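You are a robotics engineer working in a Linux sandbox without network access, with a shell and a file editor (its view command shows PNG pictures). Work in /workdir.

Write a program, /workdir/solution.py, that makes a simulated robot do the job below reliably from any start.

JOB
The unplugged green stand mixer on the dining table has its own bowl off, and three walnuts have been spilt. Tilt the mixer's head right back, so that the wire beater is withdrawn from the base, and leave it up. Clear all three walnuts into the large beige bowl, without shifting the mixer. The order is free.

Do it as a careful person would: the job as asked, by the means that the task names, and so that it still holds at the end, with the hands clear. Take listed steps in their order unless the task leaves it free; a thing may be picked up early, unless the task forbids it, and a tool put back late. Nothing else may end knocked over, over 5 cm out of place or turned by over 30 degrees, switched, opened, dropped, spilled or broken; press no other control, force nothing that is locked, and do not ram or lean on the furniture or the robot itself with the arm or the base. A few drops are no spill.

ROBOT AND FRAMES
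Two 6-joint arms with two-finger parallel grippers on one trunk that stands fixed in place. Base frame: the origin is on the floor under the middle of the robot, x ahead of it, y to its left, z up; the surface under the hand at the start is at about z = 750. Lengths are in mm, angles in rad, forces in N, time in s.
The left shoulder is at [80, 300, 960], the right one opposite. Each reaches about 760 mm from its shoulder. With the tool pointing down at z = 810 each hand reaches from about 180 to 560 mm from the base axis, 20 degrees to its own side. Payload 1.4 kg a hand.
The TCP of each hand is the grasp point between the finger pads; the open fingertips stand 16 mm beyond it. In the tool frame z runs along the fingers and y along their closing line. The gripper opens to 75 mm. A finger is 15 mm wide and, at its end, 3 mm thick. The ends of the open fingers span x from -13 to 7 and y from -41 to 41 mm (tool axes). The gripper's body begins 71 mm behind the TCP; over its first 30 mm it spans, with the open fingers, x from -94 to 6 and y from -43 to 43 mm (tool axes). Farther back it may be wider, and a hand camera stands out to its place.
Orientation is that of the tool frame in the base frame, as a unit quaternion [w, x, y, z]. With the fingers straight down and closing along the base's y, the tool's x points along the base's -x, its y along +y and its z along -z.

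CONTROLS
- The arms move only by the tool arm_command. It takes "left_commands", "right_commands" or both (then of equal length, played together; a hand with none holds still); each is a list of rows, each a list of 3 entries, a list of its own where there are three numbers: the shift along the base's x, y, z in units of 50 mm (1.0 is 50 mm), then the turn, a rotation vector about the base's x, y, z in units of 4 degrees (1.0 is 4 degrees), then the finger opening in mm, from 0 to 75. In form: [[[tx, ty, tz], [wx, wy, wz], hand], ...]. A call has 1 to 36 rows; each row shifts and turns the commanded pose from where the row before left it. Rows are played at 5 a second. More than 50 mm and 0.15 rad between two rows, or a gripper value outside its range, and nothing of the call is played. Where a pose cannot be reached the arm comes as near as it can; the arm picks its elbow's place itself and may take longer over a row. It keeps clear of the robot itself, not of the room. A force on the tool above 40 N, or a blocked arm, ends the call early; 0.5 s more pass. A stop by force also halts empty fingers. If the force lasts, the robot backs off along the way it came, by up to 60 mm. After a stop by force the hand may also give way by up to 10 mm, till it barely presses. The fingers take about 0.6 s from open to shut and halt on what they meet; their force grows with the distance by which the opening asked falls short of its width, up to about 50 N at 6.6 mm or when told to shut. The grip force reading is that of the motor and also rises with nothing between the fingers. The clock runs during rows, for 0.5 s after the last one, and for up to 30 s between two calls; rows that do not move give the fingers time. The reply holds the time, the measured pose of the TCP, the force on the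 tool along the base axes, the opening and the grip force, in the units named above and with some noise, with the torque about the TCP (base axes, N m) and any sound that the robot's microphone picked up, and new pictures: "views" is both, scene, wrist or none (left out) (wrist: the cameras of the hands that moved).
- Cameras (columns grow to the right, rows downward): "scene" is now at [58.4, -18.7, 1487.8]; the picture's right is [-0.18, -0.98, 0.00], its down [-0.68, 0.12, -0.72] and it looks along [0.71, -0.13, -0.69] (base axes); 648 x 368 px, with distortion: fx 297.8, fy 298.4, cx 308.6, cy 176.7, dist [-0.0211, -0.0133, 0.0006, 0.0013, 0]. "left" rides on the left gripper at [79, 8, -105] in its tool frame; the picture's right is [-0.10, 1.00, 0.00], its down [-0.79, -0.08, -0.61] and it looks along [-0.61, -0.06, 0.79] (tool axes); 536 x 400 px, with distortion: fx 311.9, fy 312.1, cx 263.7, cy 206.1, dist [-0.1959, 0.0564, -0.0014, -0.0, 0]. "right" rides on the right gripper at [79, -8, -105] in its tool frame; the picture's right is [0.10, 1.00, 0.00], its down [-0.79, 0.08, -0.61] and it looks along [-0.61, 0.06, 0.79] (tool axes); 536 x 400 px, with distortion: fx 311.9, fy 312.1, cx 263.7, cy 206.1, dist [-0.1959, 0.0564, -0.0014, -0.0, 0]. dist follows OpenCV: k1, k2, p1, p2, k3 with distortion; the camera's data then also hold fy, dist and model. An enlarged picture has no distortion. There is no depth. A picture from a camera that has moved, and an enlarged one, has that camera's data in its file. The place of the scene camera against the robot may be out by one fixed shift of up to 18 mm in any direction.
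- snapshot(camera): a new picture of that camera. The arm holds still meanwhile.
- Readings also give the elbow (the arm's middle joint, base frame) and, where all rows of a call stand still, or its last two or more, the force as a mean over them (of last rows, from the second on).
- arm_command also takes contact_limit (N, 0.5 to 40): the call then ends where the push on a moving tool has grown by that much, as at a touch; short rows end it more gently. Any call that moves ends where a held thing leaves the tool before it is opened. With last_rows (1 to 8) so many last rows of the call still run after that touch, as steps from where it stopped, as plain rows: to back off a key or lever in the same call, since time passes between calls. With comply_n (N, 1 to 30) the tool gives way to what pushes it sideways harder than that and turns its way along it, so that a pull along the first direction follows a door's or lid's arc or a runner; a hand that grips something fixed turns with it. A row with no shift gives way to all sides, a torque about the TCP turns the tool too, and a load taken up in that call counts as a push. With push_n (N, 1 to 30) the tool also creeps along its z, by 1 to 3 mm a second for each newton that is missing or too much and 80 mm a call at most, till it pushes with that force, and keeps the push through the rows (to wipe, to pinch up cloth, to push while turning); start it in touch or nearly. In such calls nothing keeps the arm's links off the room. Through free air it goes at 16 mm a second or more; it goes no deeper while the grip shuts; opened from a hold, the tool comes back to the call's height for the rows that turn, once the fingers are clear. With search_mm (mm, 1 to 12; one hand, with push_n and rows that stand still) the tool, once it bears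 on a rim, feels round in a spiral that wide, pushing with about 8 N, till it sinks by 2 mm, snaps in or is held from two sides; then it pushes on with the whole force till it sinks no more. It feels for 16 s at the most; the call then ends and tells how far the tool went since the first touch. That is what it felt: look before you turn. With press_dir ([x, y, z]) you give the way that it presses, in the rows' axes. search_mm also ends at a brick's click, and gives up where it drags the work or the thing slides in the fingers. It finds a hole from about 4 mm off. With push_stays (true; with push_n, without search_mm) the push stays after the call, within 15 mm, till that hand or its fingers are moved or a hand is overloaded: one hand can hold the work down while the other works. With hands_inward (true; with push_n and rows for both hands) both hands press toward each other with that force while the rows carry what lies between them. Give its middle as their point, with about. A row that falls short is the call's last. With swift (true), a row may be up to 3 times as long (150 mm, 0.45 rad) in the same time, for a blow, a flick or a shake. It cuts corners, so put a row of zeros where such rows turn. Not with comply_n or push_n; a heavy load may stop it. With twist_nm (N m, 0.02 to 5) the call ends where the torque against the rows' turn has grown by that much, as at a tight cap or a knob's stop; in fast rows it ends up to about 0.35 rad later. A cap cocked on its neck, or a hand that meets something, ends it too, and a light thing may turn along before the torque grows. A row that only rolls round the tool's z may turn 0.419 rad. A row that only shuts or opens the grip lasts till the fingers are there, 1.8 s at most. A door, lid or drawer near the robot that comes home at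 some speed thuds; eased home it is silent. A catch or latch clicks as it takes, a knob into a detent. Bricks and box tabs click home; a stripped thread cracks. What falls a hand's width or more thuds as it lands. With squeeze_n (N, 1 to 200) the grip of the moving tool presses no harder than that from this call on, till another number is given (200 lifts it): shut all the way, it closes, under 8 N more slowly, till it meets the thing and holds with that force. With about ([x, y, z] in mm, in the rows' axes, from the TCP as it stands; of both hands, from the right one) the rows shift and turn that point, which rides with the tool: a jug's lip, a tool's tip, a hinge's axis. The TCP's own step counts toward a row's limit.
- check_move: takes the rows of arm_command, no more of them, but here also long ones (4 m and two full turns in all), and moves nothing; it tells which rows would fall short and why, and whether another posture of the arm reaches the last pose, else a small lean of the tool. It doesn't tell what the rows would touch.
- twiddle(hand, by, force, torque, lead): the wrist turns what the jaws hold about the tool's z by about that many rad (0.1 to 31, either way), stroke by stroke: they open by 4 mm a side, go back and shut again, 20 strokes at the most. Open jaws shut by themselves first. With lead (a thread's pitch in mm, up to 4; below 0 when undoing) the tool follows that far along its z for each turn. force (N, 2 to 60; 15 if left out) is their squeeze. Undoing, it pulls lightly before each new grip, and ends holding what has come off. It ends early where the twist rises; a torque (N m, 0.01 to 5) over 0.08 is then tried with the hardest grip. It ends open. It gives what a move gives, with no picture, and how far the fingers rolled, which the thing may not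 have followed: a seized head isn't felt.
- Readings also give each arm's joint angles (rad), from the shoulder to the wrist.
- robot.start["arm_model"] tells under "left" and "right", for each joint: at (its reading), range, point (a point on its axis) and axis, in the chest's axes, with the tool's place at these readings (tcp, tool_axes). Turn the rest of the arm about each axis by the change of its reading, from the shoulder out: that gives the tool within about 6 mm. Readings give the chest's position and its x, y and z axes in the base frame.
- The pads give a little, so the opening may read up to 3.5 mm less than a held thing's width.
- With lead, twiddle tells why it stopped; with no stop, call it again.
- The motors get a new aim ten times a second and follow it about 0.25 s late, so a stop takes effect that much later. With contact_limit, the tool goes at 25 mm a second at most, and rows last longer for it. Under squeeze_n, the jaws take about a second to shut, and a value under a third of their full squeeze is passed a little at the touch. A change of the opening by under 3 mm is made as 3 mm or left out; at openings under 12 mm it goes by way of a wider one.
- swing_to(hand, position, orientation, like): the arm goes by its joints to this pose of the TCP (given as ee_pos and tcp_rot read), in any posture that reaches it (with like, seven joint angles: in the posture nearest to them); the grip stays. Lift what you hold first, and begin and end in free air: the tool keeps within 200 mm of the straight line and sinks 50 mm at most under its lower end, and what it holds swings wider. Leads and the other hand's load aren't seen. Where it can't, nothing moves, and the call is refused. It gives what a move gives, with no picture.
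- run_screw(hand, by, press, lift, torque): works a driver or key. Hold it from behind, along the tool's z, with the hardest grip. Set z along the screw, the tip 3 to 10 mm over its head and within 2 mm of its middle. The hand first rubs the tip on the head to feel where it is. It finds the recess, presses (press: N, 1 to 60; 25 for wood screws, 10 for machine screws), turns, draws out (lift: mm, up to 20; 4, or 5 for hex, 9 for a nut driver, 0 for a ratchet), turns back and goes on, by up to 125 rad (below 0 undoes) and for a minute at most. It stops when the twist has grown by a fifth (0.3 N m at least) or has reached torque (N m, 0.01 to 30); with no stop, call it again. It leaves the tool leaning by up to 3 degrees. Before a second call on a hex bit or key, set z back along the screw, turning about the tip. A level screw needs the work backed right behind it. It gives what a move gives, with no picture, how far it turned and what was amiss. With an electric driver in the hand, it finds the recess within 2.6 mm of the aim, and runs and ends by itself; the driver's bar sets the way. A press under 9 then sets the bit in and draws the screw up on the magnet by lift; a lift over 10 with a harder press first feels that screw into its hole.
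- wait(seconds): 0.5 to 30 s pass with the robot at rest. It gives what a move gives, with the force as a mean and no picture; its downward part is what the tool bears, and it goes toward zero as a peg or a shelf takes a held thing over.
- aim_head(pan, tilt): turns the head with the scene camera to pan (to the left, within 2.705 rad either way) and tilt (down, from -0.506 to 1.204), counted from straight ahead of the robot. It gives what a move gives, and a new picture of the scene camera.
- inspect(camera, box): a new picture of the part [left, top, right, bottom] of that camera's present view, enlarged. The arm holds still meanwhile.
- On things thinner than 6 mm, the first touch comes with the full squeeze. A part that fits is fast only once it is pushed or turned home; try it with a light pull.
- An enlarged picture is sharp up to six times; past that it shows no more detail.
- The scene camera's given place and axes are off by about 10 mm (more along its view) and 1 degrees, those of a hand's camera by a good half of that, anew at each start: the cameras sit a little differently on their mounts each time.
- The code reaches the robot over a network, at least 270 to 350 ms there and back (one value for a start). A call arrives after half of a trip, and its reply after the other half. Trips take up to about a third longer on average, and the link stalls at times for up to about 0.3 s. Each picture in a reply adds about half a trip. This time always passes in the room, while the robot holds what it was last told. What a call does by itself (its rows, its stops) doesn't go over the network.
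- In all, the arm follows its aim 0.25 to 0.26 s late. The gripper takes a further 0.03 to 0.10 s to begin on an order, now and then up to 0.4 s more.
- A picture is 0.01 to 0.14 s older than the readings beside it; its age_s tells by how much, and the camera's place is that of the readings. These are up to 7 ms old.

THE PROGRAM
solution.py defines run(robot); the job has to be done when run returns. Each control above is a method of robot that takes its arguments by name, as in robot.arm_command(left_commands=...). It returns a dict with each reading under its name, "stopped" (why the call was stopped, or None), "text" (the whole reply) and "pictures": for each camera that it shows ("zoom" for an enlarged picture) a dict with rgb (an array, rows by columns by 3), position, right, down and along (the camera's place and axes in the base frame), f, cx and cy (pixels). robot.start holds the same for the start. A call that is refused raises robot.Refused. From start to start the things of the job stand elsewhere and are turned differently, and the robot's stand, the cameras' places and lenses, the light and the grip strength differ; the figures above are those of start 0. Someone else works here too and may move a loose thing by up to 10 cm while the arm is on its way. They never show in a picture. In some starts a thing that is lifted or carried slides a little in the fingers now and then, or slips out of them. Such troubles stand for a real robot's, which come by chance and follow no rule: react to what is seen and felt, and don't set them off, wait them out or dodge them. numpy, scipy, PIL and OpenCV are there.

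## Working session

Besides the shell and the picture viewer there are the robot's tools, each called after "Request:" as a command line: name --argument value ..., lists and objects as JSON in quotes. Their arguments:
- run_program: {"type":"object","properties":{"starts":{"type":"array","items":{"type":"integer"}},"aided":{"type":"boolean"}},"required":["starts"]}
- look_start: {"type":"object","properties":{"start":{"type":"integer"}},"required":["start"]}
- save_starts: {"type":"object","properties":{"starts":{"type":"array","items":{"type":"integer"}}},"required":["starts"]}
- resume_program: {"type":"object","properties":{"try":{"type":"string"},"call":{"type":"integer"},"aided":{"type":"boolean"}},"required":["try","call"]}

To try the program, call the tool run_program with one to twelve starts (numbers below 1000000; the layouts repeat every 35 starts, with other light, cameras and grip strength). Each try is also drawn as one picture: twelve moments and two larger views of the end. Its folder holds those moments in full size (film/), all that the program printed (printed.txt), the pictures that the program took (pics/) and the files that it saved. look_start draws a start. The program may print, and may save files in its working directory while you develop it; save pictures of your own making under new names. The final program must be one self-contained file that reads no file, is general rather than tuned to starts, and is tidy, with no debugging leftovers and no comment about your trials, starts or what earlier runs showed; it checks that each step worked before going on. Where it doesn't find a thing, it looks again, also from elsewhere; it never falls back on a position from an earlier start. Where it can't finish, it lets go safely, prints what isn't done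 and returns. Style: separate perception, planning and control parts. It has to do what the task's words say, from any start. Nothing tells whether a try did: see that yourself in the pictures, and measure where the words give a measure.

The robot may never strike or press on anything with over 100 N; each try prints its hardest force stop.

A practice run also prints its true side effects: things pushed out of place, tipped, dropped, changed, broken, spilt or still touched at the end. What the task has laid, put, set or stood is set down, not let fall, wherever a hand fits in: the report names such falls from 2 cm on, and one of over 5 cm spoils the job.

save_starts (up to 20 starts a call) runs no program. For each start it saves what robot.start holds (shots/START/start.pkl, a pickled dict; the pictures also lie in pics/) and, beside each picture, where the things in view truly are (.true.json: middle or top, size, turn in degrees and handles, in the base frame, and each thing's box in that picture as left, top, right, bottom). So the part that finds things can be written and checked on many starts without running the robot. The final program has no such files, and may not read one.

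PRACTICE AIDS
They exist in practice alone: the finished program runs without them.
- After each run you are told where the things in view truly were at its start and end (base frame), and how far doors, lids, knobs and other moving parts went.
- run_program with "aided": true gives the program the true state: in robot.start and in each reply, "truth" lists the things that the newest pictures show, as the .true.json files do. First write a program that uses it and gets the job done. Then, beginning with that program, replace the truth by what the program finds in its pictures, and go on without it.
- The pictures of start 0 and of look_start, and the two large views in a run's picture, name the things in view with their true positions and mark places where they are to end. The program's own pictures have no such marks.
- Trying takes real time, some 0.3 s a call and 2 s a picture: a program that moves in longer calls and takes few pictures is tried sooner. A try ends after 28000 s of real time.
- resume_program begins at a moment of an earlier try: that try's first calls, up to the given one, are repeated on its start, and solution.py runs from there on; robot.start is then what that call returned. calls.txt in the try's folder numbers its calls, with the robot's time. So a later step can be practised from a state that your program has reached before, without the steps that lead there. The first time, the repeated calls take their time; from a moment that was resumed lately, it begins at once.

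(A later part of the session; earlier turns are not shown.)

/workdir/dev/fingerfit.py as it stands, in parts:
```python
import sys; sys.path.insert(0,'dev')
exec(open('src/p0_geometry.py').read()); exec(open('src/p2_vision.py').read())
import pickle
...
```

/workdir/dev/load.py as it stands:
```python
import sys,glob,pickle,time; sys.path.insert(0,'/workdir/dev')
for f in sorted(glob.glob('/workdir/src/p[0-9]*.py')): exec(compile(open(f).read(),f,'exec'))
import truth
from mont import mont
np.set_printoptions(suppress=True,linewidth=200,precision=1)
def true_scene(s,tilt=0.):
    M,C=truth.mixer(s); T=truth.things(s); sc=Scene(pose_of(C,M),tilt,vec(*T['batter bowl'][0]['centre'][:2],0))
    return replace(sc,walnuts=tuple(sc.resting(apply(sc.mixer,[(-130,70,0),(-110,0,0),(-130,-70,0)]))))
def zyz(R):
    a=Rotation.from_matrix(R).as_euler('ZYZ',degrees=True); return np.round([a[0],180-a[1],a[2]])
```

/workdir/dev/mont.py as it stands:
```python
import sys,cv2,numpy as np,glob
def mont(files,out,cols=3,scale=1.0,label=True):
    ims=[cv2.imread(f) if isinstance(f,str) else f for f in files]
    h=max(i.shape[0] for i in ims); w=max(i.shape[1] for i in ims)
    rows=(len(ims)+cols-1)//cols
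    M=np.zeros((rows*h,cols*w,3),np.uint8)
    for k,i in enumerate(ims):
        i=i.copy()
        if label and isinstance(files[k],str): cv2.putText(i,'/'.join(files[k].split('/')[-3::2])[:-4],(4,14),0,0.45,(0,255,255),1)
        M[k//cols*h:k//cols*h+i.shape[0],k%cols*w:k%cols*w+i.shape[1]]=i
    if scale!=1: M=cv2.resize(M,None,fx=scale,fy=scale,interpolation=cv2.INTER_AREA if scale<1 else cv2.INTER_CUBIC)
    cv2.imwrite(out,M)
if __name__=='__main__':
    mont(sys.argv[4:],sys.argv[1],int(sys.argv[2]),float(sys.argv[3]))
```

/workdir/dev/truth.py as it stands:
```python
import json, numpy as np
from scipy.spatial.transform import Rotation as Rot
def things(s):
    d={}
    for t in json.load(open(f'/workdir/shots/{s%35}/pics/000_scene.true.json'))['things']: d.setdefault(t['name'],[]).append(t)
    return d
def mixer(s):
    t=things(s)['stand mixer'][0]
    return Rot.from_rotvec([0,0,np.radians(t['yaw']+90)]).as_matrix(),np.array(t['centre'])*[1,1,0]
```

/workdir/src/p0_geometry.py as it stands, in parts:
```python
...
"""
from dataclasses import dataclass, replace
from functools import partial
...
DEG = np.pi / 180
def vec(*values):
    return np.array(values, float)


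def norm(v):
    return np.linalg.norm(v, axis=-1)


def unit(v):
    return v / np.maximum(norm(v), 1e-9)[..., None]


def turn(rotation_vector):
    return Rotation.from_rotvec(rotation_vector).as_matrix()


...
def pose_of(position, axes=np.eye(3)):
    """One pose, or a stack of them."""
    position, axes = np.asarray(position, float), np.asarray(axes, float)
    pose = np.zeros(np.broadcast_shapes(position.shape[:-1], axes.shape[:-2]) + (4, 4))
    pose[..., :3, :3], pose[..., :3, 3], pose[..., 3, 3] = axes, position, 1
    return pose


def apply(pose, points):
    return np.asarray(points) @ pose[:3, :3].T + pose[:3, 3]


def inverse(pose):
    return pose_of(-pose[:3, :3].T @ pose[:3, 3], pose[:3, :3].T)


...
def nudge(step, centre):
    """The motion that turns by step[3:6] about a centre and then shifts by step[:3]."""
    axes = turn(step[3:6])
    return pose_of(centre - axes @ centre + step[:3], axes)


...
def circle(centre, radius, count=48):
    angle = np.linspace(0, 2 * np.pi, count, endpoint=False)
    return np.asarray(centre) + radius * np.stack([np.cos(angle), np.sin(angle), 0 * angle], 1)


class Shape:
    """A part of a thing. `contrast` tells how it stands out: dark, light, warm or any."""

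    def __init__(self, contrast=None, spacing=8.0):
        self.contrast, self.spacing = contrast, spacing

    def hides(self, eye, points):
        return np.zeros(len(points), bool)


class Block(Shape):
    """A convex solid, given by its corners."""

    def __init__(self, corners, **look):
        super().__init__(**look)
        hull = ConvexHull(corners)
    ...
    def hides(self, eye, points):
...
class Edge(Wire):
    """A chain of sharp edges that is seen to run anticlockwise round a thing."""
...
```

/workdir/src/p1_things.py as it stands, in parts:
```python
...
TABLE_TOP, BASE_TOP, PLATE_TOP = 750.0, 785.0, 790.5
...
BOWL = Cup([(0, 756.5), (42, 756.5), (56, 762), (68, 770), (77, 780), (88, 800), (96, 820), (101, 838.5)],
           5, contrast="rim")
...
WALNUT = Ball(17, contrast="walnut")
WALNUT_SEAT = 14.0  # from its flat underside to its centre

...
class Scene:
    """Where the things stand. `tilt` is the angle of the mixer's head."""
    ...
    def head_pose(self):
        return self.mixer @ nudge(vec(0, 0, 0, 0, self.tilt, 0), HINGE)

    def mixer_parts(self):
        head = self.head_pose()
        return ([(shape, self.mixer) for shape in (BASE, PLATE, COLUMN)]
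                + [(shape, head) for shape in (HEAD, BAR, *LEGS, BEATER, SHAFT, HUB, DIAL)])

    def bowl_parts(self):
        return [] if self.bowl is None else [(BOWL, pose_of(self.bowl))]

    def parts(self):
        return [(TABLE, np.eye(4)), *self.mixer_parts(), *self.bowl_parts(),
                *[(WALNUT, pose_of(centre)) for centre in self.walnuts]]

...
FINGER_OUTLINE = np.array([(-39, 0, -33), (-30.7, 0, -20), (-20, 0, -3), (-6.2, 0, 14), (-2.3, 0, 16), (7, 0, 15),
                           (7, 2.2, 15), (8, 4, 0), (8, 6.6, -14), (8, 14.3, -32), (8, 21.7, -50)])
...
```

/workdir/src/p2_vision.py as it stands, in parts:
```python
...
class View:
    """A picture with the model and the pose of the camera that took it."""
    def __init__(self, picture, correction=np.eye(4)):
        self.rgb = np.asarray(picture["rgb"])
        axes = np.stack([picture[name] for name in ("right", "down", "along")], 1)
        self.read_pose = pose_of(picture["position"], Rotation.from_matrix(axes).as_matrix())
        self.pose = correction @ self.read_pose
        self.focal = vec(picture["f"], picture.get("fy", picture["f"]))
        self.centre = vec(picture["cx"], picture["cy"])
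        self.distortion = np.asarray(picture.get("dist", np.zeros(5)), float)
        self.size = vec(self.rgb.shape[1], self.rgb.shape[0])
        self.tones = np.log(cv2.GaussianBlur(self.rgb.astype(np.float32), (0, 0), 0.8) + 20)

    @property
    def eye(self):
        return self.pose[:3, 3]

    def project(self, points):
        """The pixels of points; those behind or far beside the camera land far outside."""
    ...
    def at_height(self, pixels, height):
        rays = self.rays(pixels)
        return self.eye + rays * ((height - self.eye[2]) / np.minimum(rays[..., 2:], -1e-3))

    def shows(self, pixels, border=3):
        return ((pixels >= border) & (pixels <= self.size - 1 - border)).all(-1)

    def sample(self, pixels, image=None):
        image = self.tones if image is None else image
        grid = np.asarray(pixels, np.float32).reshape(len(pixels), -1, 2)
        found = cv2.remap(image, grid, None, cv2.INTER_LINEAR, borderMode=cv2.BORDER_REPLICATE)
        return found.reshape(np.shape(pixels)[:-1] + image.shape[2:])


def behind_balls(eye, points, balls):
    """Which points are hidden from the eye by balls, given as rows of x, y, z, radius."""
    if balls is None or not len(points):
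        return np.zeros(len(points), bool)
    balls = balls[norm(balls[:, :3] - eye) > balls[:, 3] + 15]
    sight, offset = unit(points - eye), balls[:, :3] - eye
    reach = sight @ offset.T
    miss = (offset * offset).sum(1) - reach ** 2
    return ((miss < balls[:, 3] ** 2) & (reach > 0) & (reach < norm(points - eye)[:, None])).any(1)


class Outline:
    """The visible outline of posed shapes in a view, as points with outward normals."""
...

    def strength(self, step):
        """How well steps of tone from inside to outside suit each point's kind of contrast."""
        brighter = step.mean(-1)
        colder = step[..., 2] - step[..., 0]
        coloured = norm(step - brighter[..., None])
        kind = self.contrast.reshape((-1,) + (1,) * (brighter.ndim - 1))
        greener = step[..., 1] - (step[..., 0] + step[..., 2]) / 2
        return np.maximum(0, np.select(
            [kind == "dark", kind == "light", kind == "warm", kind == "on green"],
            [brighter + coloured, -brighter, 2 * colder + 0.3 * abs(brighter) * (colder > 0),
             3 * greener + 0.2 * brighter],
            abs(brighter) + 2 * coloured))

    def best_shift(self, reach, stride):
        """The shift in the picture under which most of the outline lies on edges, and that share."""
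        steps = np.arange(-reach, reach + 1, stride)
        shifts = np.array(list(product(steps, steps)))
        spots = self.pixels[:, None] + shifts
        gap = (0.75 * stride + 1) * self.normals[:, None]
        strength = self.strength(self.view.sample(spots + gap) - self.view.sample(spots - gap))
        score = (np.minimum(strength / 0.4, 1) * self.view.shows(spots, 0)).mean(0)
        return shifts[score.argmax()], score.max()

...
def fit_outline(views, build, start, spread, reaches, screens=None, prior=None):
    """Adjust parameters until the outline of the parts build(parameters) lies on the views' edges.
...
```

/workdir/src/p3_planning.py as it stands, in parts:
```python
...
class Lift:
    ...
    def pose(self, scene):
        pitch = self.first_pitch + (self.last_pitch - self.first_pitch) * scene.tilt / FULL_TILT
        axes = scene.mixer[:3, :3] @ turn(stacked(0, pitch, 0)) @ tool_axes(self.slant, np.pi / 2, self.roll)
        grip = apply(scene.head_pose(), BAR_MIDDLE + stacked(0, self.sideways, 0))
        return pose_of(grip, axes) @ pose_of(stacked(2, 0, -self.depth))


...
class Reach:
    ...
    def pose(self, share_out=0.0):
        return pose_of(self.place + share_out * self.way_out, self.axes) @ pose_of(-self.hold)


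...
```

```bash
cd /workdir && python3 - <<'E'
s=open('src/p2_vision.py').read()
a=s.index("    def sample(self"); b=s.index("def behind_balls")
s=s[:a]+'''    def sample(self, pixels):
        """The log tones at pixels."""
        flat = np.asarray(pixels, np.float32).reshape(-1, 2)
        rows = np.resize(flat, (len(flat) // 500 + 1, 500, 2))
        found = cv2.remap(self.tones, rows, None, cv2.INTER_LINEAR, borderMode=cv2.BORDER_REPLICATE)
        return found.reshape(-1, 3)[:len(flat)].reshape(np.shape(pixels)[:-1] + (3,))

    def box_round(self, points, margin):
        """The part of the picture that holds the points, as left, top, right, bottom."""
        pixels = self.project(points)
        low = np.clip(pixels.min(0) - margin, 0, self.size - 60)
        high = np.clip(pixels.max(0) + margin, low + 50, self.size - 1)
        return [int(v) for v in (*low, *high)]


def greenness(tones):
    return tones[..., 1] - (tones[..., 0] + tones[..., 2]) / 2


def edge_strength(contrast, step):
    """How well steps of tone from the inside to the outside of a thing suit its kind of contrast."""
    brighter = step.mean(-1)
    colder = step[..., 2] - step[..., 0]
    coloured = norm(step - brighter[..., None])
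    if contrast == "dark":
        strength = brighter + coloured
    elif contrast == "light":
        strength = -brighter
    elif contrast == "on green":
        strength = 3 * greenness(step) + 0.2 * brighter
    elif contrast == "walnut":
        strength = 2 * colder + np.where(brighter > 0, brighter, -0.3 * brighter * (colder > 0))
    elif contrast == "rim":
        strength = 0.7 * abs(brighter) + 2 * coloured + 1.5 * colder
    else:
        strength = abs(brighter) + 2 * coloured
    return np.maximum(strength, 0)


'''+s[b:]
a=s.index("    def strength(self"); b=s.index("    def best_shift")
s=s[:a]+'''    def strength(self, step):
        strength = np.zeros(step.shape[:-1])
        for kind in set(self.contrast):
            strength[self.contrast == kind] = edge_strength(kind, step[self.contrast == kind])
        return strength

'''+s[b:]
s=s.replace("self.tones = np.log(cv2.GaussianBlur(self.rgb.astype(np.float32), (0, 0), 0.8) + 20)",
"""tones = np.log(cv2.GaussianBlur(self.rgb.astype(np.float32), (0, 0), 0.8) + 20)
        self.tones = tones - np.median(tones[::4, ::4], axis=(0, 1))""")
open('src/p2_vision.py','w').write(s)
s=open('src/p0_geometry.py').read()
s=s.replace('''class Shape:''','''def patch(centre, radius, spacing):
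    """Evenly spaced points on a level disc."""
    steps = spacing * np.arange(-(radius // spacing), radius // spacing + 1)
    offsets = np.array(list(product(steps, steps, [0.0])))
    return centre + offsets[norm(offsets) <= radius]


class Shape:''').replace("`contrast` tells how it stands out: dark, light, warm or any.","`contrast` tells how its outline stands out in pictures, if it is looked for.")
open('src/p0_geometry.py','w').write(s)
E
cat > src/p2z_find.py <<'E'


def moved_parts(parts, motion):
    return [(shape, motion @ pose) for shape, pose in parts]


def align(view, parts, spread, reach, depths=(0,), screens=None):
    """The rigid motion that puts parts where a view shows them, and the support for it.

    It searches `reach` pixels across the view, at each of some `depths` along it.
    """
    outline = Outline(view, parts, screens)
    if len(outline.part) < 12:
        return np.eye(4), 0.0
    centre = np.mean([apply(parts[i][1], point) for i, point in zip(outline.part, outline.local)], 0)
    stride, fits = max(3, reach // 14), []

    def build(step):
        return moved_parts(parts, nudge(step, centre))

    for depth in depths:
        step = np.r_[depth * unit(centre - view.eye), 0, 0, 0]
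        shift, _ = Outline(view, build(step), screens).best_shift(reach, stride)
        step[:3] += view.pose[:3, :2] @ (shift / view.focal) * ((centre - view.eye) @ view.pose[:3, 2] + depth)
        fits.append(fit_outline([view], build, step, spread, [2 * stride + 6, 10, 6, 4, 3], screens, np.zeros(6)))
    step, support = max(fits, key=lambda fit: fit[1])
    return nudge(step, centre), support


def find_camera_mount(view, opening):
    """The motion that corrects a hand camera's pose in the tool's frame, found from the fingers' outline."""
    outline = FINGER_OUTLINE + opening / 2 * Y
    fingers = [(Edge(chain, contrast="dark", spacing=3), np.eye(4)) for chain in (outline[::-1], outline * (1, -1, 1))]
    motion, support = align(view, fingers, vec(9, 6, 9, 0.008, 0.008, 0.008), 42, depths=range(-24, 25, 8))
    return inverse(motion), support


def strongest(scores, places, apart, count):
    """The indices of the best scores whose places lie apart from each other."""
    scores, chosen = np.array(scores, float), []
    while len(chosen) < count and len(scores) and np.isfinite(scores.max()):
        chosen.append(scores.argmax())
        scores[norm(places - places[chosen[-1]]) < apart] = -np.inf
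    return chosen


def guess_mixers(view, tilt, count=6):
    """Rough places for the mixer in a wide view: green at the head, dark at the base and light around it."""
    head = apply(Scene(np.eye(4), tilt).head_pose(), list(product((-115, -60, 0, 80), (-35, 35), (1005, 1045))))
    base = [(u, v, BASE_TOP) for u, v in product((-150, -95, -20), (-95, 95))] + [(-152, 0, BASE_TOP)]
    beside = [(-215, v, TABLE_TOP) for v in (-90, 0, 90)] + [(-110, v, TABLE_TOP) for v in (-175, 175)]
    places = patch(vec(650, 0, 0), 560, 16)
    yaws, scores = np.arange(-180, 180, 10) * DEG, []
    for yaw in yaws:
        on_head, on_base, on_table = (view.sample(view.project(places[:, None] + np.array(points) @ turn(yaw * Z).T))
                                      for points in (head, base, beside))
        darker = np.median(on_table.mean(-1), 1)[:, None] - on_base.mean(-1)
        scores.append(np.clip(greenness(on_head) / 0.09, 0, 1).mean(1) + np.clip(darker / 0.35, -0.5, 1).mean(1))
    states = np.array([(*place[:2], 100 * yaw) for yaw in yaws for place in places])
    return [Scene(pose_of((*states[i, :2], 0), turn(states[i, 2] / 100 * Z)), tilt)
            for i in strongest(np.ravel(scores), states, 45, count)]


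def fit_mixer(views, scene, reach, camera_spread, screens):
    """Fit the mixer's place, turn and tilt, and a correction of the camera, to the views of one camera."""
    view = views[0]

    def state(values):
        return replace(scene, tilt=scene.tilt + values[3],
                       mixer=nudge(vec(*values[:2], 0, 0, 0, values[2]), scene.mixer[:3, 3]) @ scene.mixer)

    def build(values):
        covers = [(BOWL_COVER, pose) for _, pose in scene.bowl_parts()]
        return moved_parts(state(values).mixer_parts() + covers, inverse(nudge(values[4:], view.eye)))

    values, middle = np.zeros(10), apply(scene.mixer, 900 * Z)
    shift, _ = Outline(view, build(values), screens).best_shift(reach, max(2, reach // 10))
    values[:2] = (view.at_height(view.project(middle) + shift, middle[2]) - middle)[:2]
    spread = np.r_[60, 60, 0.2, 0.1, camera_spread * vec(10, 10, 12, DEG, DEG, DEG)]
    values, support = fit_outline(views, build, values, spread, [min(r, reach) for r in (16, 12, 9, 6, 4, 3)], screens)
    return state(values), nudge(values[4:], view.eye), support


def ring_scores(view, centres, radii, contrast, width, screens=None):
    """How much of a ring round each centre lies on an edge. `radii` are vectors from the centre to the ring."""
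    inner, outer = (view.project(centres[:, None] + radii * (1 + side * width)) for side in (-1, 1))
    strength = np.minimum(edge_strength(contrast, view.sample(outer) - view.sample(inner)) / 0.3, 1)
    return (strength * view.shows(outer)).mean(1)


def find_bowl(view, near, radius, covers=(), screens=None, height_spread=1.0):
    """The place of the bowl within a radius of a point, from its rim, and the support for it."""
    places = patch(near, radius, 5)
    scores = ring_scores(view, places + BOWL.rim_height * Z, circle(0, BOWL.rim_radius, 40), "rim", 0.05)
    fits = [fit_outline([view], lambda place: [(BOWL, pose_of(place)), *covers], places[i],
                        (30, 30, height_spread), [10, 7, 5, 3], screens)
            for i in strongest(scores, places, 20, 5)]
    return max(fits, key=lambda fit: fit[1])


def find_walnuts(view, places, covers=(), screens=None, height_spread=2.0):
    """The walnuts that lie about some places, the clearest first."""
    places = places[view.shows(view.project(places))]
    places = places[~behind_balls(view.eye, places, screens)]
    sight = unit(places - view.eye)
    across = unit(np.cross(sight, view.pose[:3, 1]))
    ring = circle(0, WALNUT.radius, 20)[:, :2] @ np.stack([across, np.cross(sight, across)], 1)
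    scores = ring_scores(view, places, ring, "walnut", 0.2)
    inside = view.sample(view.project(places[:, None] + 0.5 * ring[:, ::4])).mean(1)
    scores[(inside[:, 0] - inside[:, 1] < 0.03) | (scores < 0.35)] = -np.inf
    found = []
    for i in strongest(scores, sight * norm(places - view.eye).mean(), 20, 8):
        others = [(WALNUT_COVER, pose_of(centre)) for centre in found]
        size = view.focal[0] * WALNUT.radius / norm(places[i] - view.eye)
        centre, support = fit_outline([view], lambda c: [(WALNUT, pose_of(c)), *covers, *others], places[i],
                                      (15, 15, height_spread), [max(3, int(size / 4)), 4, 3], screens)
        if support > 0.6 and all(norm(centre - other) > 24 for other in found):
            found.append(centre)
    return found
E
python3 - <<'E'
s=open('/workdir/src/p1_things.py').read()
s=s.replace('''WALNUT_SEAT = 14.0''','''BOWL_COVER, WALNUT_COVER = BOWL.as_cover(), WALNUT.as_cover()
WALNUT_SEAT = 14.0''')
open('/workdir/src/p1_things.py','w').write(s)
s=open('/workdir/src/p0_geometry.py').read()
s=s.replace('''    def hides(self, eye, points):
        return np.zeros(len(points), bool)
''','''    def hides(self, eye, points):
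        return np.zeros(len(points), bool)

    def as_cover(self):
        """The same shape as one that only hides others."""
        cover = copy(self)
        cover.contrast = None
        return cover
''').replace("from dataclasses","from copy import copy\nfrom dataclasses")
open('/workdir/src/p0_geometry.py','w').write(s)
E
cat > dev/findtest.py <<'E'
exec(open('/workdir/dev/load.py').read())
def tool_of(r,h): q=r[h+'_tcp_rot']; return pose_of(r[h+'_ee_pos'],Rotation.from_quat([*q[1:],q[0]]).as_matrix())
def yaw(sc): return np.degrees(np.arctan2(sc.mixer[1,0],sc.mixer[0,0]))
if sys.argv[1]=='mount':
  for s in range(40):
    st=pickle.load(open(f'shots/{s}/start.pkl','rb')); t=time.time()
    print(s,[round(find_camera_mount(View(st['pictures'][h],inverse(tool_of(st,h))),75)[1],2) for h in('left','right')],end='; ')
  print(time.time()-t)
if sys.argv[1]=='wide':
  for s in range(40):
    st=pickle.load(open(f'shots/{s}/start.pkl','rb')); t=time.time(); v=View(st['pictures']['scene']); tr=true_scene(s)
    F=[fit_mixer([v],g,8,1,None) for g in guess_mixers(v,0.)]; k=np.argmax([f[2] for f in F]); sc=F[k][0]
    b,sb=find_bowl(View(st['pictures']['scene'],F[k][1]),sc.mixer[:3,3],500)
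    print(s,k,(sc.mixer-tr.mixer)[:2,3],round(yaw(sc)-yaw(tr),1),round(sc.tilt/DEG,1),[round(f[2],2) for f in F],'bowl',b-tr.bowl,round(sb,2),round(time.time()-t,1))
E
python3 dev/findtest.py mount & python3 dev/findtest.py wide > /tmp/w.txt; wait; cat /tmp/w.txt
```

```text
0 [0.98, 0.83]; 1 [1.0, 0.94]; 2 [1.0, 1.0]; 3 [1.0, 0.94]; 4 [0.99, 0.87]; 5 [0.98, 0.89]; 6 [0.98, 0.94]; 7 [1.0, 0.93]; 8 [1.0, 1.0]; 9 [0.98, 0.96]; 10 [0.98, 0.99]; 11 [1.0, 0.94]; 12 [0.98, 0.95]; 13 [1.0, 0.93]; 14 [1.0, 0.88]; 15 [1.0, 0.97]; 16 [0.98, 0.94]; 17 [0.97, 0.93]; 18 [1.0, 0.99]; 19 [0.97, 1.0]; 20 [1.0, 1.0]; 21 [0.96, 0.91]; 22 [0.97, 0.96]; 23 [0.97, 1.0]; 24 [0.99, 0.94]; 25 [0.97, 1.0]; 26 [0.97, 1.0]; 27 [0.97, 0.96]; 28 [0.98, 0.97]; 29 [0.96, 0.94]; 30 [0.98, 0.9]; 31 [0.99, 1.0]; 32 [0.99, 0.85]; 33 [0.9, 1.0]; 34 [0.99, 0.9]; 35 [0.98, 0.83]; 36 [1.0, 0.95]; 37 [1.0, 1.0]; 38 [1.0, 0.95]; 39 [0.98, 0.9]; 0.2552156448364258
0 1 [ 8.3 -9.1] -0.3 -0.4 [0.47, 0.93, 0.43, 0.41, 0.43, 0.37] bowl [ 7.  -8.1 -0.2] 0.97 1.1
1 0 [ 7.9 -6.1] -1.4 -0.3 [0.92, 0.39, 0.35, 0.92, 0.34, 0.38] bowl [11.2 -2.9 -0.1] 0.85 0.9
2 1 [0.1 0.3] 0.5 -0.1 [0.94, 0.94, 0.43, 0.43, 0.94, 0.39] bowl [-3.8  0.9 -0.1] 0.73 0.9
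3 2 [12.8  1.7] -0.8 -0.2 [0.91, 0.38, 0.92, 0.46, 0.39, 0.91] bowl [12.5  3.2 -0.2] 0.89 1.0
4 0 [4.9 6.7] -0.2 0.1 [0.91, 0.45, 0.41, 0.37, 0.34, 0.42] bowl [ 3.5  8.3 -0.3] 0.9 0.9
5 0 [-6.   0.8] -0.2 -0.0 [0.9, 0.39, 0.37, 0.45, 0.39, 0.41] bowl [-8.3  2.3 -0.3] 0.94 0.9
6 1 [1.5 3.8] -1.5 -0.3 [0.86, 0.86, 0.34, 0.31, 0.36, 0.29] bowl [-1.8  8.6 -0.1] 1.0 1.0
7 0 [-23.9 -16.9] -0.6 0.6 [0.92, 0.34, 0.35, 0.37, 0.33, 0.51] bowl [-22.6 -15.2  -0.2] 0.86 0.9
8 2 [-3.9 10. ] 0.5 0.2 [0.91, 0.35, 0.91, 0.6, 0.39, 0.4] bowl [-7.2 11.5 -0.1] 0.73 0.9
9 2 [0.8 3.7] -0.4 -0.0 [0.83, 0.38, 0.83, 0.34, 0.36, 0.34] bowl [-2.6  3.3  0. ] 1.0 1.0
10 1 [27.4 21.7] 1.0 -0.4 [0.36, 0.9, 0.31, 0.39, 0.35, 0.33] bowl [20.9 20.5 -0.1] 0.68 0.9
11 0 [ 5.2 20.2] 0.3 -0.0 [0.84, 0.35, 0.34, 0.84, 0.35, 0.31] bowl [ 0.6 13.8 -0.1] 1.0 0.9
12 0 [-5.7  6.1] -0.4 -0.1 [0.83, 0.37, 0.32, 0.35, 0.3, 0.37] bowl [-8.9  6.7  0.1] 1.0 1.0
13 0 [-10.5   1. ] 0.1 0.2 [0.93, 0.45, 0.39, 0.37, 0.38, 0.44] bowl [-12.6   2.2  -0.1] 0.88 0.9
14 0 [1.7 2.9] -0.5 0.1 [0.9, 0.41, 0.36, 0.45, 0.4, 0.45] bowl [ 2.4  6.2 -0.2] 0.91 1.0
15 0 [ 3.9 -7.9] -0.7 -0.3 [0.94, 0.42, 0.94, 0.41, 0.42, 0.34] bowl [ 4.1 -4.8 -0.1] 0.89 1.0
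16 0 [-21.5 -13.9] -0.3 0.0 [0.94, 0.35, 0.36, 0.34, 0.36, 0.46] bowl [-23.1 -12.5  -0.1] 0.9 0.9
17 0 [-5.9 21.3] 0.8 -0.2 [0.92, 0.39, 0.43, 0.92, 0.41, 0.32] bowl [-13.3  20.1  -0.2] 0.94 0.9
18 0 [16.5 -0.3] -1.2 -0.4 [0.83, 0.29, 0.37, 0.26, 0.41, 0.38] bowl [13.5  0.9  0.2] 0.83 1.0
19 0 [16.5  5. ] 0.3 -0.3 [0.92, 0.92, 0.35, 0.41, 0.6, 0.31] bowl [13.6  5.3 -0.1] 0.77 0.9
20 2 [ 13.6 -13.8] -0.8 -0.0 [0.95, 0.55, 0.95, 0.41, 0.31, 0.38] bowl [14.8 -9.6 -0. ] 0.76 0.9
21 2 [27.  18.9] 0.9 -0.6 [0.42, 0.44, 0.94, 0.4, 0.4, 0.43] bowl [18.4 17.7 -0.2] 0.91 1.0
22 2 [23.  21.8] 0.7 -0.7 [0.85, 0.33, 0.85, 0.37, 0.31, 0.28] bowl [14.9 14.1 -0. ] 1.0 1.0
23 4 [13.9  6.2] 0.3 -0.1 [0.94, 0.94, 0.5, 0.43, 0.94, 0.37] bowl [ 334.4 -269.5    0. ] 0.75 0.9
24 1 [ 9.1 13.3] 0.2 0.4 [0.66, 0.93, 0.41, 0.34, 0.45, 0.42] bowl [ 6.8 14.3 -0. ] 0.86 1.0
25 0 [ 28.4 -14.3] -0.4 -0.7 [0.93, 0.4, 0.38, 0.38, 0.93, 0.93] bowl [ 28.6 -11.5  -0.1] 0.75 0.9
26 0 [-2.   7.4] 0.1 0.2 [0.94, 0.34, 0.42, 0.94, 0.36, 0.42] bowl [-3.   9.8  0. ] 0.76 0.9
27 1 [-7.5 -1.2] -0.3 0.4 [0.36, 0.91, 0.33, 0.44, 0.32, 0.5] bowl [-9.   0.7 -0.3] 0.94 1.0
28 0 [-14.6 -16.9] 0.2 0.8 [0.91, 0.44, 0.37, 0.37, 0.33, 0.37] bowl [-17.  -15.4  -0.1] 0.78 0.9
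29 1 [ 0.9 -7.9] -0.6 -0.1 [0.95, 0.95, 0.32, 0.37, 0.33, 0.34] bowl [ 3.8 -8.  -0.2] 1.0 0.9
30 0 [25.5 -9.3] -1.2 -0.5 [0.92, 0.92, 0.37, 0.32, 0.36, 0.31] bowl [27.9 -7.7 -0.3] 0.98 1.1
31 0 [-6.   0.6] 0.1 0.4 [0.93, 0.63, 0.44, 0.42, 0.38, 0.93] bowl [-7.2  3.2 -0.1] 0.74 0.9
32 0 [-10.9  25.4] 1.5 0.6 [0.95, 0.46, 0.41, 0.4, 0.47, 0.95] bowl [-19.7  21.2  -0.3] 0.96 0.9
33 0 [ 5.6 11.2] 0.8 -0.3 [0.92, 0.92, 0.37, 0.41, 0.92, 0.35] bowl [-2.5 11.  -0.1] 0.75 1.0
34 2 [ 4.2 15.9] 0.7 0.1 [0.34, 0.36, 0.91, 0.32, 0.42, 0.39] bowl [-2.1 14.1 -0.3] 0.97 0.9
35 0 [-20.    0.1] -0.4 0.0 [0.92, 0.45, 0.43, 0.4, 0.92, 0.42] bowl [-21.2   2.   -0.2] 0.96 0.9
36 0 [14.1 -8. ] -0.0 -0.2 [0.92, 0.42, 0.88, 0.43, 0.42, 0.4] bowl [12.3 -6.4 -0.1] 0.9 1.0
37 0 [16.4  5.4] 0.3 0.1 [0.94, 0.43, 0.94, 0.42, 0.37, 0.43] bowl [13.9  7.2 -0.1] 0.68 0.9
38 0 [-0.1 -4.6] 0.1 0.4 [0.91, 0.43, 0.41, 0.43, 0.33, 0.36] bowl [-3.  -3.2 -0.2] 0.85 0.9
39 0 [ 6.8 17.2] 0.6 -0.2 [0.9, 0.4, 0.32, 0.41, 0.4, 0.9] bowl [-1.1 16.2 -0.2] 0.93 1.0
```

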